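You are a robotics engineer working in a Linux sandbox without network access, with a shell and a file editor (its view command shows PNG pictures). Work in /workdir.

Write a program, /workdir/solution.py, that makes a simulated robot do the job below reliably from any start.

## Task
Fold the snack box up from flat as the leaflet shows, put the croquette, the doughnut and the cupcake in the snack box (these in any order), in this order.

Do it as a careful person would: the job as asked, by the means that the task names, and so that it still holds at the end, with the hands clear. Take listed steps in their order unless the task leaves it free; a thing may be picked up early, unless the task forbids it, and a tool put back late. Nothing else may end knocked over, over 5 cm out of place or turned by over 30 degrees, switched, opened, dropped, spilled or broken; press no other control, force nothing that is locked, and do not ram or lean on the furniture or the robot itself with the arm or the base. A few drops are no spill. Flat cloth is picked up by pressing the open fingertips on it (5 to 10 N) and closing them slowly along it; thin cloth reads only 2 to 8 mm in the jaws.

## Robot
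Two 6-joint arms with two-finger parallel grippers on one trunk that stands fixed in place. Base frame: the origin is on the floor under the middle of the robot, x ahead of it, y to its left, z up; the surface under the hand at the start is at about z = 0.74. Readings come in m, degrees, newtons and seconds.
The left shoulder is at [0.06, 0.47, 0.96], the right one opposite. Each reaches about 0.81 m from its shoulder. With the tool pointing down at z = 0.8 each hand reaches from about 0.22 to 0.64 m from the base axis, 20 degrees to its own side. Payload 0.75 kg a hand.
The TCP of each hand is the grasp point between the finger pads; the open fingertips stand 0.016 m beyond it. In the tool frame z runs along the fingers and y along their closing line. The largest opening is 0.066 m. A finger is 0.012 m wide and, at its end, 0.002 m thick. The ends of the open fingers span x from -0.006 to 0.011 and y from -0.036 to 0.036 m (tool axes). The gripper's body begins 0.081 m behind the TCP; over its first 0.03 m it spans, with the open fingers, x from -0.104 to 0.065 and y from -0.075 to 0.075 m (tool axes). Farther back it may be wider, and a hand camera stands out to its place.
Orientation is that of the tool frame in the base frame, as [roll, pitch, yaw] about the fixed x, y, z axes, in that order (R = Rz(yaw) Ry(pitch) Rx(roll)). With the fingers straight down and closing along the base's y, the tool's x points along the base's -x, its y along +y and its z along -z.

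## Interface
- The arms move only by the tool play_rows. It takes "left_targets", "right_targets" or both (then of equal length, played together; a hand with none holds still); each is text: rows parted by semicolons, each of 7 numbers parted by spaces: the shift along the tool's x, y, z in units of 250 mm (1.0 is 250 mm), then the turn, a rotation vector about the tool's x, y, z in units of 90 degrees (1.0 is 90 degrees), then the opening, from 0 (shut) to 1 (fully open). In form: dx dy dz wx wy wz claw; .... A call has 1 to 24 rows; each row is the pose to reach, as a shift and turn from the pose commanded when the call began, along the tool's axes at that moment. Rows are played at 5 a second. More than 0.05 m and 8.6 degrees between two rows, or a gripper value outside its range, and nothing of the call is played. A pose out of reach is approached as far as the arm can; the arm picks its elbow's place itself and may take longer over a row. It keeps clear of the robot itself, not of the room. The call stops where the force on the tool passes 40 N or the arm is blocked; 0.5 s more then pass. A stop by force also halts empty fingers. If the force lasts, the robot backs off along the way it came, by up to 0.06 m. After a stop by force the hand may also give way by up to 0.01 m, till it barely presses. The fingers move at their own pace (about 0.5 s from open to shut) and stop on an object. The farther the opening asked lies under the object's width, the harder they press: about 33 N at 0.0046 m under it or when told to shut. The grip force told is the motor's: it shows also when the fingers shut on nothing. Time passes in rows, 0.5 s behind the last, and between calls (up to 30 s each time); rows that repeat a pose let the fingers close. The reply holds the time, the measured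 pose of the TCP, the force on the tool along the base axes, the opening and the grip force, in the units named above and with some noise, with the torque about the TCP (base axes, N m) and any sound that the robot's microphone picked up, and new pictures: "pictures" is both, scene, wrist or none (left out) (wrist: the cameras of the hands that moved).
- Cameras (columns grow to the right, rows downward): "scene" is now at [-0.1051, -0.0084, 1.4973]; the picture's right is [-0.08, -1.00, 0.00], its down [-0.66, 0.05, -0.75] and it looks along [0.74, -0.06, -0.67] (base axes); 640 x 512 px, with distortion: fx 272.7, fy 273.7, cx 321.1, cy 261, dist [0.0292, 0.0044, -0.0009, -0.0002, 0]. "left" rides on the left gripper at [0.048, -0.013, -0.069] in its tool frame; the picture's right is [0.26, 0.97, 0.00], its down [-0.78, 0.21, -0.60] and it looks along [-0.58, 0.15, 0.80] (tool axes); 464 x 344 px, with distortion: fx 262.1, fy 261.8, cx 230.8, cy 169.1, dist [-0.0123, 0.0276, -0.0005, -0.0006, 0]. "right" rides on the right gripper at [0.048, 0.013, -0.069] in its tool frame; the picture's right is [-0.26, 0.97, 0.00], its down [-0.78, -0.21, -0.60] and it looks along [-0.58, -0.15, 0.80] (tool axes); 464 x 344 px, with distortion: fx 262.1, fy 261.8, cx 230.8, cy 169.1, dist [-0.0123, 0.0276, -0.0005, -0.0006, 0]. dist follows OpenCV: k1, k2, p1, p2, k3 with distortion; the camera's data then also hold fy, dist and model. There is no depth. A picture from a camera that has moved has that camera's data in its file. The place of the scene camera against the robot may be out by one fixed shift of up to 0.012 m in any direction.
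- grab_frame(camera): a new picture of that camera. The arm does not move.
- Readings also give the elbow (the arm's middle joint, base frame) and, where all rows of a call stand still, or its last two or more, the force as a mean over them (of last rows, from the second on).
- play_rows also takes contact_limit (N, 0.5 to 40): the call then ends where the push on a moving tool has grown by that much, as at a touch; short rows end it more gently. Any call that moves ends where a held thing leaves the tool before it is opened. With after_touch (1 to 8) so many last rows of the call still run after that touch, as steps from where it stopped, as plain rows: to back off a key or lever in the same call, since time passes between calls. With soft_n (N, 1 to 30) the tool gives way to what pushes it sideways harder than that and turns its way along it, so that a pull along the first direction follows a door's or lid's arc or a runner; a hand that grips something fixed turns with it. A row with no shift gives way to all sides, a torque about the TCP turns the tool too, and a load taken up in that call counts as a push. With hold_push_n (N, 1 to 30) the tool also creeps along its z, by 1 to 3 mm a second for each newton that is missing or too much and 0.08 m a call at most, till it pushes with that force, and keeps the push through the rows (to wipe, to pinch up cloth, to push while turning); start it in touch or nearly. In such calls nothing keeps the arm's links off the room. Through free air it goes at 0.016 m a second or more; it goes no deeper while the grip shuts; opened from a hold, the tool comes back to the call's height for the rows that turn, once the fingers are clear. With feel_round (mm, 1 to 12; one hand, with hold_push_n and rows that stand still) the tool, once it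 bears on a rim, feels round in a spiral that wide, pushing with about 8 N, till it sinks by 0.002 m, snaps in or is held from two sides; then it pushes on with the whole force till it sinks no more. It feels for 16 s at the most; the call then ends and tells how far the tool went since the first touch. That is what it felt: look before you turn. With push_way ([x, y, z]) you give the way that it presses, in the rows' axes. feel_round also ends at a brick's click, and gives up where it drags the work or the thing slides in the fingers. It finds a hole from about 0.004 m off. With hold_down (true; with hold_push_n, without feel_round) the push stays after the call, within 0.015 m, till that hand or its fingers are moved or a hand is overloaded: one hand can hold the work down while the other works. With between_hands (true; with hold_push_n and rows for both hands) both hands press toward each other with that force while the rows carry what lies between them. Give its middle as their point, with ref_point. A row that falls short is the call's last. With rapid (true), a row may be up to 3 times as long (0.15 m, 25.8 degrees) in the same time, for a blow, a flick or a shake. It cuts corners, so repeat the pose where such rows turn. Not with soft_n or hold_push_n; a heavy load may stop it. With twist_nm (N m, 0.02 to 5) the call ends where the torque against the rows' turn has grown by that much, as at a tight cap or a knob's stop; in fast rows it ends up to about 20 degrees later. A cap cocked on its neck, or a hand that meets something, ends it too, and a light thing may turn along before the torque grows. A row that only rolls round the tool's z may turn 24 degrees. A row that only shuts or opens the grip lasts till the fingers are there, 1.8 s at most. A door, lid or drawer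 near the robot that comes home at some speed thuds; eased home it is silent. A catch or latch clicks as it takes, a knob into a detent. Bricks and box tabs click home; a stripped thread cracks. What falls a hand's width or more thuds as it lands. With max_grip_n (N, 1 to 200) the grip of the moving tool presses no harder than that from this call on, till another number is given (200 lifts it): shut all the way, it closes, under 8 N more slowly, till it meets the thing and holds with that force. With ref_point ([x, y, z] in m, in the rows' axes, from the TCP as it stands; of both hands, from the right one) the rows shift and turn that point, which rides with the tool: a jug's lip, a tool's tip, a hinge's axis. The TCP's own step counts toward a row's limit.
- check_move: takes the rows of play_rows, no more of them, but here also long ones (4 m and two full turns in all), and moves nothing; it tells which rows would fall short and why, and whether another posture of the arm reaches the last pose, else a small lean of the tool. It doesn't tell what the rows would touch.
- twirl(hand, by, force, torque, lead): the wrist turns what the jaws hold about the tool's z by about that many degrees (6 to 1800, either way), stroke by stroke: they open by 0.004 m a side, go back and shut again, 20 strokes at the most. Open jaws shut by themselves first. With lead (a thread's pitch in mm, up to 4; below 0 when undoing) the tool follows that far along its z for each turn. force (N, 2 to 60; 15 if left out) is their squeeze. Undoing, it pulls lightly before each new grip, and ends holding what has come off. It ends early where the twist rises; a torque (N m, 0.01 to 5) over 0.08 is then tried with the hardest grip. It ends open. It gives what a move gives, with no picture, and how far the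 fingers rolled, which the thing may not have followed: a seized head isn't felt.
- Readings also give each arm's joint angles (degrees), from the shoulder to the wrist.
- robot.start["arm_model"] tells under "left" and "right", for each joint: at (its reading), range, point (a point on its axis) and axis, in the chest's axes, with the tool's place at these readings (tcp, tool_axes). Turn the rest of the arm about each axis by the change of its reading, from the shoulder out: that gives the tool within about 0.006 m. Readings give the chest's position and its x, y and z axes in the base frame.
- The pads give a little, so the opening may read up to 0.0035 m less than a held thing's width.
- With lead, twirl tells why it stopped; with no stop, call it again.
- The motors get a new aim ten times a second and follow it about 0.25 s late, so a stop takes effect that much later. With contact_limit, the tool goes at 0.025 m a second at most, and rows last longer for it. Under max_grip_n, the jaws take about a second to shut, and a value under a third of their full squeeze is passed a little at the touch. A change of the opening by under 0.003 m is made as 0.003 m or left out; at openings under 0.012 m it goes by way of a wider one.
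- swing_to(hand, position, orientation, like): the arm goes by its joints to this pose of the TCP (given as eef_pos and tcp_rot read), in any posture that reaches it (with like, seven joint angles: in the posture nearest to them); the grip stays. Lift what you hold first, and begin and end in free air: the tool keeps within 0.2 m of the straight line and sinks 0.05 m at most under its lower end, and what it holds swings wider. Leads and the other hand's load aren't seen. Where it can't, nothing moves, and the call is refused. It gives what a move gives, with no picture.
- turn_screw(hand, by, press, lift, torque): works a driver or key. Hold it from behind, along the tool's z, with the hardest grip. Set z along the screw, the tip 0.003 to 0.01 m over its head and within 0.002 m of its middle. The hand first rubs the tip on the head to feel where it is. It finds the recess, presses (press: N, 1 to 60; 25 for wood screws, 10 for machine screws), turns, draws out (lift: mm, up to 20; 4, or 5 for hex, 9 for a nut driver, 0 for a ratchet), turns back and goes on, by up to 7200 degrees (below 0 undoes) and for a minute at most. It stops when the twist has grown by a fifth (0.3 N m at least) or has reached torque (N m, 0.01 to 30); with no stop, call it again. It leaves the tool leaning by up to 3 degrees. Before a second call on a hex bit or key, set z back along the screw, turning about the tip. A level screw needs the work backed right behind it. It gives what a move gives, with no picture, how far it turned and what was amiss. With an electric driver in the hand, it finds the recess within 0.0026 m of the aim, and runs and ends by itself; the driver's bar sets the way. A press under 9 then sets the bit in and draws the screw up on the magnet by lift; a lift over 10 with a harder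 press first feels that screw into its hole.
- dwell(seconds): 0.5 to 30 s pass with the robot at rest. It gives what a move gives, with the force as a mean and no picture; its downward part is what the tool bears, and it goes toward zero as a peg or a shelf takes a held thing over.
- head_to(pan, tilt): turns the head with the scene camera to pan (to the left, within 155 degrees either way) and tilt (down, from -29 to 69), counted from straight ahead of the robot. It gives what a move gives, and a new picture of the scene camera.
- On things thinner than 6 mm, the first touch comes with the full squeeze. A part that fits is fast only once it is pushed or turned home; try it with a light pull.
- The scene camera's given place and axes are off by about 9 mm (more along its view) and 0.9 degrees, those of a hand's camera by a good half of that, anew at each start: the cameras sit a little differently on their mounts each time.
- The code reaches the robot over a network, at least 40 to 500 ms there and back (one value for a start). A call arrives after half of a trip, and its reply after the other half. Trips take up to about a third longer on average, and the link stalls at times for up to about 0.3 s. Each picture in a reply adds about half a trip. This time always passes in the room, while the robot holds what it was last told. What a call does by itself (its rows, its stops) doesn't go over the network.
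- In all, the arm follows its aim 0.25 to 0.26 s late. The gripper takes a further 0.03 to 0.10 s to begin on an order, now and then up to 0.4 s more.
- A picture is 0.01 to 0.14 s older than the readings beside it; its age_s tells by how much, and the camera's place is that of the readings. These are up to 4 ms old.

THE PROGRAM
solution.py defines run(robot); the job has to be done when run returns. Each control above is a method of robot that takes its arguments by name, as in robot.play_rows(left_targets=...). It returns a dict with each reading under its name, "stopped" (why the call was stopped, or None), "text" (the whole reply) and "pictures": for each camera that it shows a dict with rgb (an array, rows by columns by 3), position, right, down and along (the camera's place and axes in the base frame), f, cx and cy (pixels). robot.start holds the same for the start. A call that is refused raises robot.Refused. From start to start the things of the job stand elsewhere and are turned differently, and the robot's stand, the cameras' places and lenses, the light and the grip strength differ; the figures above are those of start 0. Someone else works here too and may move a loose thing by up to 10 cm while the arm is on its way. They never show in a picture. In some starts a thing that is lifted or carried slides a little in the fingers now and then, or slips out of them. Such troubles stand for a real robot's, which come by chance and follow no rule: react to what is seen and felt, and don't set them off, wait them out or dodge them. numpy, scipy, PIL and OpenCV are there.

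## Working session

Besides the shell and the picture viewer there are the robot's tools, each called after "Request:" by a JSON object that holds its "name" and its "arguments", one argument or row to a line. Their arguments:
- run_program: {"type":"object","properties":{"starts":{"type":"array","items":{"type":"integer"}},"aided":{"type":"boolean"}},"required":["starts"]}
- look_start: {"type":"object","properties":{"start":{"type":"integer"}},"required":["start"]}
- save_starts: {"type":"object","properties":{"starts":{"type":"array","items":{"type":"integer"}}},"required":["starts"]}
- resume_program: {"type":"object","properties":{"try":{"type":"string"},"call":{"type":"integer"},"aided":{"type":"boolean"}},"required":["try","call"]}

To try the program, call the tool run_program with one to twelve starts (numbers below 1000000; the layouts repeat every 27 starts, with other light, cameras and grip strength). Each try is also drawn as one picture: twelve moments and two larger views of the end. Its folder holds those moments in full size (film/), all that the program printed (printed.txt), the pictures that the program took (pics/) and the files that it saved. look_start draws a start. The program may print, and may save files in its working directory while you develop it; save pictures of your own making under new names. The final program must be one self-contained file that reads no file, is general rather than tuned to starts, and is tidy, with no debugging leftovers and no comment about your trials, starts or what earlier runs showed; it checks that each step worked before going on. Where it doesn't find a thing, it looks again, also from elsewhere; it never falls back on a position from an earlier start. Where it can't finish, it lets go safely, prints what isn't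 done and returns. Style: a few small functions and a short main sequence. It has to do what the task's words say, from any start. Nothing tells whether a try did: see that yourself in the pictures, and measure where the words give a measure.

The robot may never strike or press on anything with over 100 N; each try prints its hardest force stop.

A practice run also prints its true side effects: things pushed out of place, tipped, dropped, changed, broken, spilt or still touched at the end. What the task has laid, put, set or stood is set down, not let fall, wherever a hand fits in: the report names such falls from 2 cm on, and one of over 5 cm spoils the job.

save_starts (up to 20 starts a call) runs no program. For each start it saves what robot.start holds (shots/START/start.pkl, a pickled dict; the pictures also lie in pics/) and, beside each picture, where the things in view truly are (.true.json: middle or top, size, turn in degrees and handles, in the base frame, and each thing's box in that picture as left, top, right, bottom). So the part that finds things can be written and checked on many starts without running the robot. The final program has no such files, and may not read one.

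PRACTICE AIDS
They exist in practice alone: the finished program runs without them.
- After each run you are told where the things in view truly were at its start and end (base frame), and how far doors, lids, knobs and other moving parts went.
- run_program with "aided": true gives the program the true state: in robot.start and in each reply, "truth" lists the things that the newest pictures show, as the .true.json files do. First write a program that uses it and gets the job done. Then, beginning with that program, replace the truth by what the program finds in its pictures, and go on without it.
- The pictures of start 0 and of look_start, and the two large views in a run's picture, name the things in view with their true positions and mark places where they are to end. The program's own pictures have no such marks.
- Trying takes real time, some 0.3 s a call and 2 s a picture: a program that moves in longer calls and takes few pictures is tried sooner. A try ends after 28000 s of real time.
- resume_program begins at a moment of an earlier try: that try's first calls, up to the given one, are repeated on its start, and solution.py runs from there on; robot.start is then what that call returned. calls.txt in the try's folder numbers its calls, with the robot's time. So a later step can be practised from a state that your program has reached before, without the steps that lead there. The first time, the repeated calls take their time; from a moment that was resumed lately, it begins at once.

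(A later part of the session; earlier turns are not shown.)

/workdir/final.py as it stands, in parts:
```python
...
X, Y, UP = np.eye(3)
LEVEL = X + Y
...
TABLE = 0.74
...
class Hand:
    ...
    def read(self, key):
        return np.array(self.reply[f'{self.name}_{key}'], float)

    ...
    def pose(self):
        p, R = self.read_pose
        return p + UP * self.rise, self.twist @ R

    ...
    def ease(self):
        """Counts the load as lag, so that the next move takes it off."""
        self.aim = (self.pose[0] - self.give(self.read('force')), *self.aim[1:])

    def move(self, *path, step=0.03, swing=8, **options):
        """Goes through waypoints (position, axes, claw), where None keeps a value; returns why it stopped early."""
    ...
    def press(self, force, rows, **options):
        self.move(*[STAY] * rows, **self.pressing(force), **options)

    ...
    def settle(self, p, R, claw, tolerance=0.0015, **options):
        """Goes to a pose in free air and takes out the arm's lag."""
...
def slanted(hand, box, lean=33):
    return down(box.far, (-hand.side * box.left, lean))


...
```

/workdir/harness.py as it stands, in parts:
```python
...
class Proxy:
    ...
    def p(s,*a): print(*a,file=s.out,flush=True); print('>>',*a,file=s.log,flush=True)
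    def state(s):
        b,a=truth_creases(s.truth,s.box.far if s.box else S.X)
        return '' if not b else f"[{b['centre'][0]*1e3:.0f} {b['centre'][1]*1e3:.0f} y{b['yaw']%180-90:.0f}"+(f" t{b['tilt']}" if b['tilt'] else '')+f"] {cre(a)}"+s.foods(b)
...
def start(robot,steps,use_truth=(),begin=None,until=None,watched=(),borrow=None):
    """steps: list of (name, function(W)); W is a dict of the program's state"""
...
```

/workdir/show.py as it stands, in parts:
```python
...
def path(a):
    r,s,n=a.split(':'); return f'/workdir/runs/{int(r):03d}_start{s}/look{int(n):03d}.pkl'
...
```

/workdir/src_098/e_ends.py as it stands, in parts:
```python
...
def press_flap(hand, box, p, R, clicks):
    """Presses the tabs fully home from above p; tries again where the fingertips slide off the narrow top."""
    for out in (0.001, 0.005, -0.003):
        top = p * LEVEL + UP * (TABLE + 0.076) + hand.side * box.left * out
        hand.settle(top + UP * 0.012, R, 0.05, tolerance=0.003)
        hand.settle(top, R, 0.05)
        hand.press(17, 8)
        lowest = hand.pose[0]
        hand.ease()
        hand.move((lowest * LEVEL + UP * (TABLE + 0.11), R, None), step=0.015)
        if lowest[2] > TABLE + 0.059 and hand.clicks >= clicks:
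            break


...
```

```bash
cd /workdir && cat harness.py; for r in 089_start1027 089_start1031 094_start1045; do echo $r; ls runs/$r | tr '\n' ' '; echo; grep -n "press_flap" runs/$r/log.txt | cut -c1-220 | head -12; done
```

```text
import sys,os,glob,pickle,inspect,re,time,traceback
sys.path.insert(0,'/workdir')
import numpy as np, final as S
np.set_printoptions(precision=1,suppress=True,linewidth=200)
def truth_creases(truth,far):
    T={t['name']:t for t in truth}; b=T.get('snack box')
    if not b: return None,{}
    ax=S.turn(S.UP,b['yaw'])@S.Y; g=1 if ax@far>0 else -1; a={}; b=dict(b)
    for n,t in T.items():
        if 'now' not in t: continue
        w=n.split()[2:]; s=g if 'back' in w else -g; k=g if 'left' in w else -g
        a[('ear',s,k) if 'ear' in w else ('outer',k) if 'outer' in w else ('inner',k) if 'inner' in w else ('strip',k) if 'top' in w else ('wall',s)]=t['now']
    return b,a
def short(key): return {'wall':'','ear':'e','outer':'o','strip':'s','inner':'i'}[key[0]]+(('F' if key[1]>0 else 'N') if key[0] in('wall','ear') else '')+('' if key[0]=='wall' else 'l' if key[-1]>0 else 'r')
def cre(a,least=1.5): return ' '.join(f'{short(k)}{a[k]:.0f}' for k in S.FLAT if k in a and abs(a[k])>least)
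def a_folded(box): return bool(box and box.creases['inner',1]>90)
class Proxy:
    def __init__(s,robot):
        s.r=robot; s.start=robot.start; s.Refused=robot.Refused; s.n=0; s.log=open('log.txt','w'); s.out=open('out.txt','w'); s.last=robot.start; s.truth=robot.start.get('truth',[]); s.box=None; s.fn=''; s.nl=0
    def p(s,*a): print(*a,file=s.out,flush=True); print('>>',*a,file=s.log,flush=True)
    def state(s):
        b,a=truth_creases(s.truth,s.box.far if s.box else S.X)
        return '' if not b else f"[{b['centre'][0]*1e3:.0f} {b['centre'][1]*1e3:.0f} y{b['yaw']%180-90:.0f}"+(f" t{b['tilt']}" if b['tilt'] else '')+f"] {cre(a)}"+s.foods(b)
    def foods(s,b):
        if a_folded(s.box) is False: return ''
        return ''.join(f" {t['name'][:3]}{((np.array(t['centre'])-b['centre'])*1e3).round().astype(int)}"+(f"t{t['tilt']}" if t['tilt'] else '') for t in s.truth if t['name'] in('croquette','cupcake','doughnut'))
    def __getattr__(s,name):
        def f(**k):
            r=getattr(s.r,name)(**k); s.n+=1; s.last={**s.last,**r}; s.truth=r.get('truth',s.truth)
            st=[f'{x.function}:{x.lineno}' if i==0 else x.function for i,x in enumerate(x for x in inspect.stack(0) if x.filename.endswith('final.py') and x.function not in('move','shift','wait','play','grip','press'))]
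            line=f"#{s.n} {s.last['time']:.0f}s {'<'.join(st[:2])}"
            for h in ('left','right'):
                if h+'_targets' in k or name=='dwell' or k.get('hand')==h:
                    p=np.array(r[h+'_eef_pos'])-[0,0,.74]; line+=f" {h[0]}{(p*1e3).round().astype(int)} F{np.array(r[h+'_force']).round().astype(int)} o{r[h+'_opening']*1e3:.0f} g{r[h+'_grip_force']:.0f}"
            why=r['stopped'] or ''; why='touch' if 'as much as was asked' in why else why[:70]
            extra=[l[:110] for l in r['text'].split('\n') if not l.startswith(('time','left_','right_','chest','head','left joints','right joints','stopped in','stops so far','truth')) and l.strip() and name=='play_rows']
            line=re.sub(' +',' ',f"{line} {s.state()} {why} {' '.join(extra)}")
            print(line,file=s.log,flush=True)
            if extra or (why and why!='touch'): print(' !',line,file=s.out,flush=True)
            return r
        return f
def start(robot,steps,use_truth=(),begin=None,until=None,watched=(),borrow=None):
    """steps: list of (name, function(W)); W is a dict of the program's state"""
    P=Proxy(robot); W={}; names=[n for n,_ in steps]; first=0
    if robot.start['time']>0:
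        for f in [borrow] if borrow else sorted(glob.glob('/workdir/runs/*/ck_*.pkl'))[::-1]:
            c=pickle.load(open(f,'rb'))
            if borrow or abs(c['time']-robot.start['time'])<.05 and np.allclose(c['pos'],robot.start['left_eef_pos'],atol=.002): break
        else: raise SystemExit('no checkpoint')
        W=c['W']; P.n=c['n']; first=names.index(begin) if begin else names.index(c['after'])+1; P.box=W.get('box')
        if P.box: P.box.inside={f:v for g,v in P.box.inside.items() for f in S.FOODS if f.name==g.name}
        shared=dict(robot.start)
        for v in W.values():
            if isinstance(v,S.Hand): v.robot=P; v.reply=shared; v.shoulder=np.array([.06,.47*v.side,.96]); borrow and setattr(v,'aim',(*v.pose,0 if v.gap<.012 else v.gap/S.JAWS))
    W['robot']=P; fit=S.fit_box; best=S.best_fit
    def spy(view,box,free,*a,**k):
        r=fit(view,box,free,*a,**k)
        if view.opening is None:
            b,true=truth_creases(P.truth,box.far); P.p(f"      scene y{r[0][2]-(b['yaw']%180-90) if b else 99:.1f} q{r[2]:.2f}") if r[2]<.45 or (b and abs(r[0][2]-(b['yaw']%180-90))>2) else 0
            pickle.dump(dict(pic=view.pic,p=view.p,R=view.R,mount=view.mount,opening=None,blobs=view.blobs,place=box.place.copy(),creases=dict(box.creases),free=free,true=true,b=b,args=(a,k)),open(f'scene{P.n:03d}.pkl','wb'))
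        return r
    def spy2(view,box,free,*a):
        b,true=truth_creases(P.truth,box.far)
        pickle.dump(dict(pic=view.pic,p=view.p,R=view.R,mount=view.mount,opening=view.opening,blobs=view.blobs,place=box.place.copy(),creases=dict(box.creases),free=free,true=true,b=b,unsure=a[0],args=(a[1:],{})),open(f'look{P.n:03d}.pkl','wb'))
        box.creases.update({k:v for k,v in true.items() if k[0] in use_truth})
        r=best(view,box,[f for f in free if f[0] not in use_truth],*a); x=r[0]
        d='' if not b else f"d{((x[:2]-b['centre'][:2])*1e3).round().astype(int)} y{x[2]-(b['yaw']%180-90):.0f}"
        (P.p if r[-1]<.8 or any(abs(r[1][f]-true.get(f,0))>8 for f in free) else lambda t: print('>>',t,file=P.log))(re.sub(' +',' ',f" look#{P.n} {d} dz{x[3]*1e3:.0f} w{x[4:6]} q{r[-1]:.2f} "+' '.join(f"{short(f)}{r[1][f]:.0f}/{true.get(f,np.nan):.0f}" for f in free if f[0] not in use_truth)))
        return r
    match=S.match_food
    def spy3(view,food,*a):
        t=[t for t in P.truth if t['name']==food.name]
        pickle.dump(dict(pic=view.pic,p=view.p,R=view.R,mount=view.mount,opening=view.opening,args=a[:2],name=food.name,true=t),open(f'food{P.n:03d}{food.name[:3]}.pkl','wb'))
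        return match(view,food,*a)
    S.match_food=spy3
    S.fit_box=spy; S.best_fit=spy2
    def watch(name):
        f=getattr(S,name)
        def g(*a,**k):
            r=f(*a,**k)
            if name=='steady' and not a[1].rigid: P.p(f"  held {S.held_angle(a[0],a[1]):.1f} true {truth_creases(P.truth,a[1].far)[1].get(('wall',1),np.nan):.1f}"); return r
            P.p(f"  {name} #{P.n} {'' if r is None else round(float(r),4)} o{a[0].gap*1e3:.0f} {P.state()}"); return r
        setattr(S,name,g)
    for n in watched: watch(n)
    for name,f in steps[first:]:
        try: f(W)
        except S.Failed as e: P.p('FAILED',name,e,P.state()); break
        except Exception: P.p('CRASH',name,traceback.format_exc()[-600:]); break
        P.box=W.get('box'); P.p(f"== {name} #{P.n} {P.last['time']:.0f}s {P.state()}")
        hands=[v for v in W.values() if isinstance(v,S.Hand)]; replies=[h.reply for h in hands]
        for h in hands: h.robot=None; h.reply={k:v for k,v in h.reply.items() if k!='pictures'}
        pickle.dump(dict(W={k:v for k,v in W.items() if k!='robot'},n=P.n,time=P.last['time'],pos=P.last['left_eef_pos'],after=name),open(f'ck_{P.n:03d}.pkl','wb'))
        for h,r in zip(hands,replies): h.robot=P; h.reply=r
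        if name==until: break
089_start1027
calls.txt ck_003.pkl ck_336.pkl ck_352.pkl ck_404.pkl ck_436.pkl ck_442.pkl ck_492.pkl ck_516.pkl ck_562.pkl ck_590.pkl ck_596.pkl ck_639.pkl ck_655.pkl ck_692.pkl ck_736.pkl ck_775.pkl ck_777.pkl film film.png food658cro.pkl food660cro.pkl food663cro.pkl food666cro.pkl food692cro.pkl food696cro.pkl food699cup.pkl food701cup.pkl food701dou.pkl food704cup.pkl food704dou.pkl food708cup.pkl food736cup.pkl food740cro.pkl food743dou.pkl food745dou.pkl food748dou.pkl food751dou.pkl food775dou.pkl log.txt look005.pkl look015.pkl look043.pkl look071.pkl look098.pkl look100.pkl look130.pkl look160.pkl look191.pkl look223.pkl look249.pkl look260.pkl look291.pkl look309.pkl look336.pkl look338.pkl look354.pkl look378.pkl look404.pkl look434.pkl look436.pkl look446.pkl look484.pkl look503.pkl look518.pkl look541.pkl look562.pkl look590.pkl look599.pkl look631.pkl look655.pkl look691.pkl look735.pkl look774.pkl out.txt pics printed.txt scene003.pkl scene005.pkl scene015.pkl scene043.pkl scene071.pkl scene098.pkl scene100.pkl scene130.pkl scene160.pkl scene191.pkl scene223.pkl scene249.pkl scene260.pkl scene291.pkl scene309.pkl scene336.pkl scene338.pkl scene354.pkl scene378.pkl scene404.pkl scene436.pkl scene446.pkl scene484.pkl scene503.pkl scene518.pkl scene541.pkl scene562.pkl scene590.pkl scene599.pkl scene631.pkl scene655.pkl scene656.pkl scene681.pkl scene691.pkl scene693.pkl scene725.pkl scene735.pkl scene737.pkl scene764.pkl scene774.pkl solution.py 
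524:#485 771s settle:523<press_flap r[394 -1 106] F[-3 -5 1] o48 g0 [394 90 y0] F90 N88 or90 sr81 ir98 eFr90 eNr90 
525:#486 772s settle:528<press_flap r[393 -5 89] F[-3 -4 0] o36 g0 [394 90 y0] F90 N88 or90 sr81 ir98 eFr90 eNr90 
526:#487 773s settle:523<press_flap r[393 -3 80] F[-1 -2 0] o23 g0 [394 90 y0] F90 N88 or90 sr81 ir98 eFr90 eNr90 
527:#488 774s settle:528<press_flap r[391 -6 74] F[-1 0 0] o4 g0 [394 90 y0] F90 N88 or90 sr81 ir98 eFr90 eNr90 
528:#489 775s settle:528<press_flap r[389 -6 70] F[3 4 0] o4 g0 [394 90 y0] F90 N88 or90 sr81 ir98 eFr90 eNr90 
529:#490 776s settle:528<press_flap r[388 -8 70] F[-2 -2 0] o4 g0 [394 90 y0] F90 N88 or90 sr81 ir98 eFr90 eNr90 
530:#491 778s press_flap:1028<lock_flap r[392 0 65] F[-4 -7 20] o6 g5 [394 90 y0] F90 N88 or91 sr81 ir98 eFr91 eNr91 
531:#492 780s press_flap:1031<lock_flap r[383 -13 97] F[ 3 5 -1] o4 g0 [394 90 y0] F90 N88 or90 sr81 ir98 eFr90 eNr90 
690:#632 1001s settle:523<press_flap l[405 186 96] F[-4 3 0] o45 g0 [393 85 y-1] F90 N89 ol90 or90 sl81 sr81 il98 ir98 eFl90 eNl90 cro[ 80 -247 17] dou[ -5 -252 14] cup[ -93 -259 21] 
691:#633 1002s settle:528<press_flap l[404 186 86] F[-3 3 1] o24 g0 [393 85 y-1] F90 N89 ol90 or90 sl81 sr81 il98 ir98 eFl90 eNl90 cro[ 80 -247 17] dou[ -5 -252 14] cup[ -93 -259 21] 
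692:#634 1004s settle:523<press_flap l[406 184 75] F[-2 1 1] o0 g0 [393 85 y-1] F90 N89 ol90 or90 sl81 sr81 il98 ir98 eFl90 eNl90 cro[ 80 -247 17] dou[ -5 -252 14] cup[ -93 -259 21] 
693:#635 1005s settle:528<press_flap l[405 184 72] F[ 2 -1 0] o4 g0 [393 85 y-1] F90 N89 ol90 or90 sl81 sr81 il98 ir98 eFl90 eNl90 cro[ 80 -247 17] dou[ -5 -252 14] cup[ -93 -259 21] 
089_start1031
calls.txt ck_003.pkl ck_204.pkl ck_220.pkl ck_272.pkl ck_298.pkl ck_302.pkl ck_349.pkl ck_376.pkl ck_427.pkl ck_454.pkl ck_460.pkl ck_497.pkl ck_513.pkl ck_552.pkl ck_593.pkl ck_636.pkl ck_638.pkl film film.png food516cro.pkl food518cro.pkl food522cro.pkl food524cro.pkl food552cro.pkl food556cro.pkl food559cup.pkl food561cup.pkl food561dou.pkl food564cup.pkl food564dou.pkl food566cup.pkl food593cup.pkl food597cro.pkl food600dou.pkl food602dou.pkl food604dou.pkl food607dou.pkl food636dou.pkl log.txt look005.pkl look014.pkl look041.pkl look066.pkl look090.pkl look092.pkl look125.pkl look156.pkl look175.pkl look204.pkl look206.pkl look222.pkl look246.pkl look272.pkl look298.pkl look306.pkl look341.pkl look360.pkl look378.pkl look402.pkl look427.pkl look454.pkl look463.pkl look489.pkl look513.pkl look551.pkl look592.pkl look635.pkl out.txt pics printed.txt scene003.pkl scene005.pkl scene014.pkl scene041.pkl scene066.pkl scene090.pkl scene092.pkl scene125.pkl scene156.pkl scene175.pkl scene204.pkl scene206.pkl scene222.pkl scene246.pkl scene272.pkl scene298.pkl scene306.pkl scene341.pkl scene360.pkl scene378.pkl scene402.pkl scene427.pkl scene454.pkl scene463.pkl scene489.pkl scene513.pkl scene514.pkl scene541.pkl scene551.pkl scene553.pkl scene582.pkl scene592.pkl scene594.pkl scene625.pkl scene635.pkl solution.py 
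376:#342 634s settle:523<press_flap r[376 -17 106] F[-2 -5 0] o4 g0 [382 77 y-1] F90 N88 or89 sr82 ir97 eFr90 eNr90 
377:#343 635s settle:528<press_flap r[376 -19 88] F[-3 -5 -1] o4 g0 [382 77 y-1] F90 N88 or89 sr82 ir97 eFr90 eNr90 
378:#344 636s settle:523<press_flap r[377 -16 77] F[-1 -3 0] o4 g0 [382 77 y-1] F90 N88 or89 sr82 ir97 eFr90 eNr90 
379:#345 637s settle:528<press_flap r[376 -16 74] F[2 4 0] o4 g0 [382 77 y-1] F90 N88 or89 sr82 ir97 eFr90 eNr90 
380:#346 638s settle:528<press_flap r[373 -19 70] F[ 3 5 -1] o4 g0 [382 77 y-1] F90 N88 or89 sr82 ir97 eFr90 eNr90 
381:#347 639s settle:528<press_flap r[373 -20 71] F[ 2 4 -1] o4 g0 [382 77 y-1] F90 N88 or89 sr82 ir97 eFr90 eNr90 
382:#348 641s press_flap:1028<lock_flap r[377 -12 67] F[-6 -7 19] o5 g3 [382 77 y-1] F90 N88 or91 sr90 ir90 eFr90 eNr90 
383:#349 643s press_flap:1031<lock_flap r[368 -25 98] F[4 5 0] o4 g0 [382 77 y-1] F90 N88 or89 sr90 ir89 eFr90 eNr90 
543:#490 885s settle:523<press_flap l[394 176 103] F[-3 2 0] o4 g0 [389 80 y0] F90 N89 ol89 or89 sl82 sr90 il97 ir89 eFl90 eNl90 cro[ 156 -211 17] dou[ 110 -282 14] cup[ 62 -356 21] 
544:#491 886s settle:528<press_flap l[396 179 93] F[-3 2 1] o4 g0 [389 80 y0] F90 N89 ol89 or89 sl82 sr90 il97 ir89 eFl90 eNl90 cro[ 156 -211 17] dou[ 110 -282 14] cup[ 62 -356 21] 
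545:#492 887s settle:523<press_flap l[397 178 82] F[-1 2 1] o4 g0 [389 80 y0] F90 N89 ol89 or89 sl82 sr90 il97 ir89 eFl90 eNl90 cro[ 156 -211 17] dou[ 110 -282 14] cup[ 62 -356 21] 
546:#493 888s settle:528<press_flap l[397 175 81] F[ 1 -1 1] o4 g0 [389 80 y0] F90 N89 ol89 or89 sl82 sr90 il97 ir89 eFl90 eNl90 cro[ 156 -211 17] dou[ 110 -282 14] cup[ 62 -356 21] 
094_start1045
calls.txt ck_003.pkl ck_189.pkl ck_210.pkl ck_311.pkl ck_338.pkl ck_344.pkl ck_392.pkl ck_415.pkl ck_513.pkl ck_538.pkl ck_544.pkl ck_645.pkl film film.png log.txt look005.pkl look015.pkl look040.pkl look068.pkl look095.pkl look097.pkl look131.pkl look162.pkl look189.pkl look191.pkl look212.pkl look236.pkl look262.pkl look288.pkl look311.pkl look338.pkl look348.pkl look385.pkl look403.pkl look417.pkl look441.pkl look465.pkl look488.pkl look513.pkl look538.pkl look547.pkl look576.pkl look579.pkl look621.pkl out.txt pics printed.txt scene003.pkl scene005.pkl scene015.pkl scene040.pkl scene068.pkl scene095.pkl scene097.pkl scene131.pkl scene162.pkl scene189.pkl scene191.pkl scene212.pkl scene236.pkl scene262.pkl scene288.pkl scene311.pkl scene338.pkl scene348.pkl scene385.pkl scene403.pkl scene417.pkl scene441.pkl scene465.pkl scene488.pkl scene513.pkl scene538.pkl scene547.pkl scene576.pkl scene579.pkl scene621.pkl solution.py 
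421:#386 658s settle:523<press_flap r[390 -18 96] F[-2 -4 0] o48 g0 [384 79 y-1] F92 N88 or90 sr81 ir98 eFr90 eNl-5 eNr90 
422:#387 659s settle:528<press_flap r[384 -16 81] F[-4 -5 0] o33 g0 [384 79 y-1] F92 N88 or90 sr81 ir98 eFr90 eNl-5 eNr90 
423:#388 660s settle:523<press_flap r[386 -13 72] F[0 1 2] o18 g0 [384 79 y-1] F92 N88 or90 sr81 ir98 eFr90 eNl-5 eNr90 
424:#389 661s settle:528<press_flap r[385 -16 69] F[3 2 7] o3 g0 [384 79 y-1] F92 N88 or91 sr82 ir98 eFr90 eNl-5 eNr90 
425:#390 662s settle:528<press_flap r[385 -17 69] F[4 3 7] o3 g0 [384 79 y-1] F92 N88 or90 sr82 ir98 eFr90 eNl-5 eNr90 
426:#391 664s press_flap:1032<lock_flap r[385 -16 69] F[-1 -4 18] o4 g0 [384 79 y-1] F92 N88 or91 sr82 ir97 eFr91 eNl-5 eNr91 
427:#392 665s press_flap:1035<lock_flap r[379 -28 88] F[ 2 4 -1] o3 g0 [383 78 y-1] F92 N88 or89 sr82 ir97 eFr90 eNl-5 eNr90 
686:#622 1034s settle:523<press_flap l[404 178 100] F[-2 3 0] o4 g0 [395 81 y0] F91 N90 ol89 or89 sl92 sr82 il87 ir97 eFl90 eNl90 cro[ 60 -268 17] dou[ 106 -339 14] cup[ 154 -413 21] 
687:#623 1035s settle:528<press_flap l[403 180 90] F[-4 3 0] o4 g0 [395 81 y0] F91 N90 ol89 or89 sl92 sr82 il87 ir97 eFl90 eNl90 cro[ 60 -268 17] dou[ 106 -339 14] cup[ 154 -413 21] 
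688:#624 1036s settle:523<press_flap l[405 178 81] F[-1 0 2] o4 g0 [395 81 y0] F91 N90 ol89 or89 sl92 sr82 il87 ir97 eFl90 eNl90 cro[ 60 -268 17] dou[ 106 -339 14] cup[ 154 -413 21] 
689:#625 1037s settle:528<press_flap l[404 177 78] F[ 0 -1 1] o4 g0 [395 81 y0] F91 N90 ol89 or89 sl92 sr82 il87 ir97 eFl90 eNl90 cro[ 60 -268 18] dou[ 106 -339 15] cup[ 154 -413 22] 
690:#626 1038s settle:528<press_flap l[402 178 76] F[0 0 0] o4 g0 [395 81 y0] F91 N90 ol89 or89 sl92 sr82 il87 ir97 eFl90 eNl90 cro[ 60 -268 18] dou[ 106 -339 15] cup[ 154 -413 22] 
```

```bash
cd /workdir && cat > exp_press.py <<'EOF'
import sys; sys.path.insert(0,'/workdir')
import harness as H, final as S, numpy as np
from final import *
def test(W):
    P,box=W['robot'],W['box']
    hand=W['R'] if W['R'].pose[0][2]>W['L'].pose[0][2] else W['L']
    end=hand.side*box.left; R=slanted(hand,box,0)
    base=hand.pose[0]*LEVEL-end*0.006+box.far*0.006
    for out,force in ((0,17),(-0.003,17),(-0.006,17),(0.003,17),(0,24),(-0.003,24),(-0.006,24)):
        top=base+UP*(TABLE+0.076)+end*out
        hand.settle(top+UP*0.012,R,0.05,tolerance=0.003); hand.settle(top,R,0.05)
        a=hand.read('eef_pos'); hand.press(force,8); low=hand.pose[0]
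        P.p('press',out,force,((a-[0,0,.74])*1e3).round(),((hand.read('eef_pos')-[0,0,.74])*1e3).round(),hand.read('force').round(),P.state()[:70])
        hand.ease(); hand.move((low*LEVEL+UP*(TABLE+0.11),R,None),step=0.015)
STEPS=[('roll1',None),('test',test),('roll2',None),('test2',test)]
def run(robot): H.start(robot,STEPS,begin='test',until='test')
EOF
cp exp_press.py solution.py
```

```text
(no output)
```

Request:
{"name": "resume_program", "arguments": {
  "try": "089_start1027",
  "call": 492,
  "aided": true
}}

```text
start 1027: the program ran to its end; ended at 851 s after 62 calls; force stops 3, the hardest at 40 N; side effects: snack box back is still touched; picture: runs/099_start1027/film.png
truly, at the start (base frame, m): snack box middle [0.386, 0.157, 0.741], turned -69.0 degrees; croquette middle [0.473, -0.162, 0.759], turned -86.0 degrees; snack box inside top [0.39, 0.158, 0.743], turned -69.0 degrees; doughnut middle [0.388, -0.167, 0.756], turned -86.0 degrees; cupcake middle [0.3, -0.174, 0.763], turned -86.0 degrees; snack box left outer wall middle [0.342, 0.271, 0.741], turned to 0.0 degrees (shut 90.0, open 0.0); snack box front wall middle [0.302, 0.124, 0.741], turned to 0.0 degrees (shut 90.0, open 0.0); snack box back wall middle [0.471, 0.189, 0.741], turned to 0.0 degrees (shut 90.0, open 0.0); snack box left wall top middle [0.333, 0.297, 0.741], turned to 0.0 degrees (shut 90.0, open 0.0); snack box left front ear middle [0.258, 0.241, 0.741], turned to 0.0 degrees (shut 90.0, open 0.0); snack box left back ear middle [0.425, 0.305, 0.741], turned to 0.0 degrees (shut 90.0, open 0.0); snack box left inner wall middle [0.323, 0.322, 0.741], turned to 0.0 degrees (shut 90.0, open 0.0); snack box right outer wall middle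 [0.43, 0.043, 0.741], turned to 0.0 degrees (shut 90.0, open 0.0); snack box right front ear middle [0.347, 0.009, 0.741], turned to 0.0 degrees (shut 90.0, open 0.0); snack box right wall top middle [0.44, 0.017, 0.741], turned to 0.0 degrees (shut 90.0, open 0.0); snack box right back ear middle [0.514, 0.073, 0.741], turned to 0.0 degrees (shut 90.0, open 0.0)
truly, at the end (base frame, m): snack box middle [0.385, 0.08, 0.742], turned -90.0 degrees; croquette middle [0.473, -0.162, 0.759], turned -86.0 degrees; snack box inside top [0.389, 0.08, 0.743], turned -90.0 degrees; doughnut middle [0.388, -0.167, 0.756], turned -86.0 degrees; cupcake middle [0.3, -0.174, 0.763], turned -86.0 degrees; snack box back wall middle [0.452, 0.079, 0.766], turned to 89.7 degrees (shut 90.0, open 0.0); snack box right wall top middle [0.384, -0.015, 0.789], turned to 94.5 degrees (shut 90.0, open 0.0); snack box right inner wall middle [0.384, -0.012, 0.765], turned to 84.6 degrees (shut 90.0, open 0.0); snack box right outer wall middle [0.384, -0.019, 0.766], turned to 89.4 degrees (shut 90.0, open 0.0); snack box right back ear middle [0.422, -0.016, 0.764], turned to 89.6 degrees (shut 90.0, open 0.0); snack box left back ear middle [0.452, 0.204, 0.764], turned to 0.4 degrees (shut 90.0, open 0.0); snack box front wall middle [0.318, 0.08, 0.766], turned to 88.3 degrees (shut 90.0, open 0.0); snack box left outer wall middle [0.386, 0.202, 0.742], turned to 0.5 degrees (shut 90.0, open 0.0); snack box left wall top middle [0.386, 0.23, 0.742], turned to 1.0 degrees (shut 90.0, open 0.0); snack box left inner wall middle [0.386, 0.256, 0.743], turned to 1.1 degrees (shut 90.0, open 0.0); snack box left front ear middle [0.314, 0.204, 0.764], turned to -9.0 degrees (shut 90.0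, open 0.0)
truly, parts that move: snack box left outer wall turns from 90 (shut) to 0 (open) degrees: 0 at the start, 0 to 2.3 on the way, 0.5 at the end; snack box front wall turns from 90 (shut) to 0 (open) degrees: 0 at the start, 0 to 146.8 on the way, 88.3 at the end; snack box back wall turns from 90 (shut) to 0 (open) degrees: 0 at the start, 0 to 124.8 on the way, 89.7 at the end; snack box left wall top turns from 90 (shut) to 0 (open) degrees: 0 at the start, -0.2 to 3.2 on the way, 1 at the end; snack box left front ear turns from 90 (shut) to 0 (open) degrees: 0 at the start, -23.9 to 0 on the way, -9 at the end; snack box left back ear turns from 90 (shut) to 0 (open) degrees: 0 at the start, 0 to 1.5 on the way, 0.4 at the end; snack box left inner wall turns from 90 (shut) to 0 (open) degrees: 0 at the start, -0.1 to 2.6 on the way, 1.1 at the end; snack box right outer wall turns from 90 (shut) to 0 (open) degrees: 0 at the start, -5.4 to 90.7 on the way, 89.4 at the end
```

```bash
cd /workdir && cat runs/099_start1027/out.txt | cut -c1-230
```

```text
press 0 17 [388. -10.  69.] [392.  -3.  65.] [-4. -6. 20.] [394 90 y0] F90 N88 or91 sr90 ir90 eFr91 eNr91
press -0.003 17 [388.  -4.  74.] [392.   2.  65.] [-5. -8. 19.] [394 90 y0] F90 N88 or91 sr91 ir88 eFr91 eNr91
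press -0.006 17 [387.  -2.  73.] [390.   9.  51.] [-1.  1.  7.] [394 90 y0] F90 N88 or89 sr92 ir88 eFr90 eNr90
press 0.003 17 [389. -10.  75.] [390.  -8.  64.] [-5. -9. 20.] [390 86 y0] F90 N88 or91 sr93 ir86 eFr91 eNr91
press 0 24 [390.  -6.  76.] [393.   0.  64.] [ -7. -10.  25.] [391 86 y0] F90 N88 or91 sr94 ir86 eFr91 eNr91
press -0.003 24 [388.  -5.  70.] [391.   5.  51.] [1. 4. 8.] [391 87 y0] F90 N88 or89 sr95 ir85 eFr90 eNr90
press -0.006 24 [390.  -0.  77.] [391.   6.  43.] [-0.  1. 11.] [389 84 y0] F90 N88 or89 sr94 ir85 eFr90 eNr90
== test #554 851s [385 80 y0] F90 N88 or89 sr94 ir85 eFr90 eNr90
```

```bash
cd /workdir && sed -i 's/for out,force in .*/for out,force in ((0,17),(0.003,17),(-0.003,17),(0,24)):/' exp_press.py && cp exp_press.py solution.py; grep "== roll" runs/089_start1029/out.txt runs/089_start1031/out.txt runs/094_start1036/out.txt| cut -c1-140
```

```text
runs/089_start1029/out.txt:== roll1 #450 726s [393 92 y-1] F88 N88 or89 sr81 ir98 eFr90 eNr90
runs/089_start1029/out.txt:== roll2 #600 966s [384 94 y0] F90 N90 ol89 or90 sl88 sr81 il91 ir98 eFl90 eNl90 cro[  74 -451   17] dou[  16 -51
runs/089_start1031/out.txt:== roll1 #349 643s [382 77 y-1] F90 N88 or89 sr90 ir89 eFr90 eNr90
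runs/089_start1031/out.txt:== roll2 #497 894s [389 80 y0] F90 N89 ol89 or89 sl82 sr90 il97 ir89 eFl90 eNl90 cro[ 156 -211   17] dou[ 110 -28
runs/094_start1036/out.txt:== roll1 #393 667s [398 88 y-1] F88 N88 or89 sr83 ir96 eFr90 eNr90
runs/094_start1036/out.txt:== roll2 #594 990s [389 88 y0] F90 N89 ol89 or89 sl91 sr84 il88 ir96 eFl90 eNl90 cro[  85 -221   17] dou[  14 -24
```

Request:
{"name": "resume_program", "arguments": {
  "try": "094_start1045",
  "call": 392,
  "aided": true
}}

```text
start 1045: the program ran to its end; ended at 704 s after 35 calls; force stops 0; side effects: snack box back is still touched; picture: runs/100_start1045/film.png
truly, at the start (base frame, m): snack box middle [0.494, 0.197, 0.741], turned -80.0 degrees; croquette middle [0.455, -0.187, 0.759], turned 33.0 degrees; snack box inside top [0.498, 0.197, 0.743], turned -80.0 degrees; doughnut middle [0.501, -0.258, 0.756], turned 33.0 degrees; cupcake middle [0.549, -0.332, 0.763], turned 33.0 degrees; snack box front wall middle [0.404, 0.181, 0.741], turned to 0.0 degrees (shut 90.0, open 0.0); snack box right front ear middle [0.427, 0.059, 0.741], turned to 0.0 degrees (shut 90.0, open 0.0); cake tray middle [0.501, -0.258, 0.746], turned 33.0 degrees; snack box right outer wall middle [0.514, 0.076, 0.741], turned to 0.0 degrees (shut 90.0, open 0.0); snack box right wall top middle [0.519, 0.049, 0.741], turned to 0.0 degrees (shut 90.0, open 0.0); snack box left front ear middle [0.385, 0.304, 0.741], turned to 0.0 degrees (shut 90.0, open 0.0); snack box right inner wall middle [0.524, 0.023, 0.741], turned to 0.0 degrees (shut 90.0, open 0.0); snack box left outer wall middle [0.473, 0.317, 0.741], turned to 0.0 degrees (shut 90.0, open 0.0); snack box right back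 ear middle [0.603, 0.089, 0.741], turned to 0.0 degrees (shut 90.0, open 0.0); snack box back wall middle [0.583, 0.212, 0.741], turned to 0.0 degrees (shut 90.0, open 0.0); snack box left wall top middle [0.468, 0.344, 0.741], turned to 0.0 degrees (shut 90.0, open 0.0)
truly, at the end (base frame, m): snack box middle [0.383, 0.078, 0.741], turned -91.0 degrees; croquette middle [0.455, -0.187, 0.759], turned 33.0 degrees; snack box inside top [0.387, 0.078, 0.743], turned -91.0 degrees; doughnut middle [0.501, -0.258, 0.756], turned 33.0 degrees; cupcake middle [0.549, -0.332, 0.763], turned 33.0 degrees; snack box back wall middle [0.449, 0.077, 0.766], turned to 91.5 degrees (shut 90.0, open 0.0); snack box right wall top middle [0.382, -0.017, 0.79], turned to 90.4 degrees (shut 90.0, open 0.0); snack box right outer wall middle [0.381, -0.021, 0.766], turned to 89.4 degrees (shut 90.0, open 0.0); snack box right inner wall middle [0.382, -0.013, 0.766], turned to 88.7 degrees (shut 90.0, open 0.0); snack box right front ear middle [0.344, -0.017, 0.765], turned to 89.6 degrees (shut 90.0, open 0.0); snack box right back ear middle [0.418, -0.018, 0.764], turned to 89.6 degrees (shut 90.0, open 0.0); snack box left back ear middle [0.451, 0.201, 0.764], turned to 0.3 degrees (shut 90.0, open 0.0); snack box left outer wall middle [0.385, 0.201, 0.742], turned to 0.7 degrees (shut 90.0, open 0.0); snack box front wall middle [0.316, 0.079, 0.766], turned to 88.2 degrees (shut 90.0, open 0.0); snack box left wall top middle [0.385, 0.228, 0.742], turned to 1.1 degrees (shut 90.0, open 0.0); snack box left front ear middle [0.315, 0.203, 0.764], turned to -5.4 degrees (shut 90.0, open 0.0)
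truly, parts that move: snack box front wall turns from 90 (shut) to 0 (open) degrees: 0 at the start, 0 to 144.7 on the way, 88.2 at the end; snack box right front ear turns from 90 (shut) to 0 (open) degrees: 0 at the start, -18.3 to 157.8 on the way, 89.6 at the end; snack box right outer wall turns from 90 (shut) to 0 (open) degrees: 0 at the start, 0 to 91.5 on the way, 89.4 at the end; snack box right wall top turns from 90 (shut) to 0 (open) degrees: 0 at the start, -0.1 to 99.1 on the way, 90.4 at the end; snack box left front ear turns from 90 (shut) to 0 (open) degrees: 0 at the start, -18.3 to 0.1 on the way, -5.4 at the end; snack box right inner wall turns from 90 (shut) to 0 (open) degrees: 0 at the start, 0 to 104.8 on the way, 88.7 at the end; snack box left outer wall turns from 90 (shut) to 0 (open) degrees: 0 at the start, 0 to 2.4 on the way, 0.7 at the end; snack box right back ear turns from 90 (shut) to 0 (open) degrees: 0 at the start, 0 to 161.8 on the way, 89.6 at the end
```

Request:
{"name": "resume_program", "arguments": {
  "try": "089_start1031",
  "call": 497,
  "aided": true
}}

```text
start 1031: the program ran to its end; ended at 940 s after 34 calls; force stops 0; side effects: snack box back is still touched; picture: runs/101_start1031/film.png
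truly, at the start (base frame, m): snack box middle [0.481, 0.195, 0.741], turned -94.0 degrees; croquette middle [0.545, -0.131, 0.759], turned -33.0 degrees; snack box inside top [0.485, 0.195, 0.743], turned -94.0 degrees; doughnut middle [0.499, -0.202, 0.756], turned -33.0 degrees; cupcake middle [0.451, -0.276, 0.763], turned -33.0 degrees; cake tray middle [0.499, -0.202, 0.746], turned -33.0 degrees; snack box right inner wall middle [0.47, 0.018, 0.741], turned to 0.0 degrees (shut 90.0, open 0.0); snack box right front ear middle [0.384, 0.076, 0.741], turned to 0.0 degrees (shut 90.0, open 0.0); snack box right wall top middle [0.471, 0.045, 0.741], turned to 0.0 degrees (shut 90.0, open 0.0); snack box front wall middle [0.39, 0.2, 0.741], turned to 0.0 degrees (shut 90.0, open 0.0); snack box right outer wall middle [0.473, 0.073, 0.741], turned to 0.0 degrees (shut 90.0, open 0.0); snack box right back ear middle [0.562, 0.065, 0.741], turned to 0.0 degrees (shut 90.0, open 0.0); snack box left front ear middle [0.399, 0.324, 0.741], turned to 0.0 degrees (shut 90.0, open 0.0); snack box back wall middle [0.571, 0.189, 0.741], turned to 0.0 degrees (shut 90.0, open 0.0); snack box left outer wall middle [0.488, 0.317, 0.741], turned to 0.0 degrees (shut 90.0, open 0.0)
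truly, at the end (base frame, m): snack box middle [0.39, 0.081, 0.742], turned -90.0 degrees; croquette middle [0.545, -0.131, 0.759], turned -33.0 degrees; snack box inside top [0.394, 0.081, 0.743], turned -90.0 degrees; doughnut middle [0.499, -0.202, 0.756], turned -33.0 degrees; cupcake middle [0.451, -0.276, 0.763], turned -33.0 degrees; snack box back wall middle [0.456, 0.081, 0.766], turned to 90.3 degrees (shut 90.0, open 0.0); snack box left wall top middle [0.39, 0.176, 0.789], turned to 93.4 degrees (shut 90.0, open 0.0); snack box right back ear middle [0.427, -0.014, 0.764], turned to 89.6 degrees (shut 90.0, open 0.0); snack box left outer wall middle [0.389, 0.18, 0.766], turned to 89.4 degrees (shut 90.0, open 0.0); snack box left inner wall middle [0.39, 0.172, 0.766], turned to 85.8 degrees (shut 90.0, open 0.0); snack box right inner wall middle [0.39, -0.01, 0.766], turned to 89.0 degrees (shut 90.0, open 0.0); snack box left front ear middle [0.352, 0.176, 0.765], turned to 89.6 degrees (shut 90.0, open 0.0); snack box right wall top middle [0.39, -0.014, 0.79], turned to 90.1 degrees (shut 90.0, open 0.0); snack box right outer wall middle [0.39, -0.017, 0.766], turned to 89.4 degrees (shut 90.0, open 0.0); snack box left back ear middle [0.427, 0.176, 0.764], turned to 89.6 degrees (shut 90.0, open 0.0); snack box right front ear middle [0.353, -0.014, 0.765], turned to 89.6 degrees (shut 90.0, open 0.0)
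truly, parts that move: snack box right inner wall turns from 90 (shut) to 0 (open) degrees: 0 at the start, 0 to 104.6 on the way, 89 at the end; snack box right front ear turns from 90 (shut) to 0 (open) degrees: 0 at the start, -15.4 to 138.6 on the way, 89.6 at the end; snack box right wall top turns from 90 (shut) to 0 (open) degrees: 0 at the start, -0.1 to 99.3 on the way, 90.1 at the end; snack box front wall turns from 90 (shut) to 0 (open) degrees: 0 at the start, 0 to 143.7 on the way, 89.5 at the end; snack box right outer wall turns from 90 (shut) to 0 (open) degrees: 0 at the start, 0 to 90.9 on the way, 89.4 at the end; snack box right back ear turns from 90 (shut) to 0 (open) degrees: 0 at the start, 0 to 139.3 on the way, 89.6 at the end; snack box left front ear turns from 90 (shut) to 0 (open) degrees: 0 at the start, -15.4 to 138.9 on the way, 89.6 at the end; snack box back wall turns from 90 (shut) to 0 (open) degrees: 0 at the start, 0 to 125.5 on the way, 90.3 at the end
```

```bash
cd /workdir && cat runs/100_start*/out.txt runs/101_start*/out.txt | cut -c1-230
```

```text
press 0 17 [384. -22.  69.] [384. -20.  69.] [-5. -6. 19.] [383 78 y-1] F92 N88 or91 sr82 ir97 eFr91 eNl-5 eNr91
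press 0.003 17 [385. -28.  68.] [386. -27.  62.] [-3. -5. 17.] [383 78 y-1] F92 N88 or91 sr83 ir96 eFr91 eNl-5 eNr91
press -0.003 17 [386. -18.  70.] [386. -17.  69.] [-2. -2. 18.] [383 78 y-1] F92 N88 or91 sr83 ir96 eFr90 eNl-5 eNr90
press 0 24 [386. -22.  69.] [387. -20.  68.] [ -8. -11.  26.] [383 78 y-1] F92 N88 or91 sr90 ir89 eFr91 eNl-5 eNr91
== test #427 704s [383 78 y-1] F92 N88 or89 sr90 ir89 eFr90 eNl-5 eNr90
press 0 17 [390. 179.  79.] [391. 177.  67.] [-5.  6. 19.] [389 81 y0] F90 N89 ol91 or89 sl93 sr90 il86 ir89 eFl90 eFr90 eNl90 cr
press 0.003 17 [391. 183.  79.] [391. 181.  67.] [-4.  5. 19.] [389 81 y0] F90 ol91 or89 sl93 sr90 il86 ir89 eFl90 eFr90 eNl90 eNr90 
press -0.003 17 [388. 178.  77.] [392. 175.  68.] [-5.  5. 21.] [390 81 y0] F90 N90 ol91 or89 sl93 sr90 il86 ir89 eFl90 eFr90 eNl90 cr
press 0 24 [388. 180.  76.] [391. 176.  67.] [-8.  8. 28.] [390 81 y0] F90 N90 ol91 or89 sl93 sr90 il86 ir89 eFl90 eFr90 eNl90 cr
== test #531 940s [390 81 y0] F90 ol89 or89 sl93 sr90 il86 ir89 eFl90 eFr90 eNl90 eNr90 cro[ 155 -212   17] dou[ 109 -283   14] cup[  61 -357   21]
```

```bash
cd /workdir && grep -n "hand.press(17, 8)" src/*.py && sed -i 's/hand.press(17, 8)/hand.press(24, 10)/' src/e_ends.py && python3 build.py && diff final.py final_098.py; cp final.py final_102.py; cp final.py solution.py; python3 -c "import solution"
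```

```text
src/e_ends.py:157:        hand.press(17, 8)
1038c1038
<         hand.press(24, 10)
---
>         hand.press(17, 8)
```

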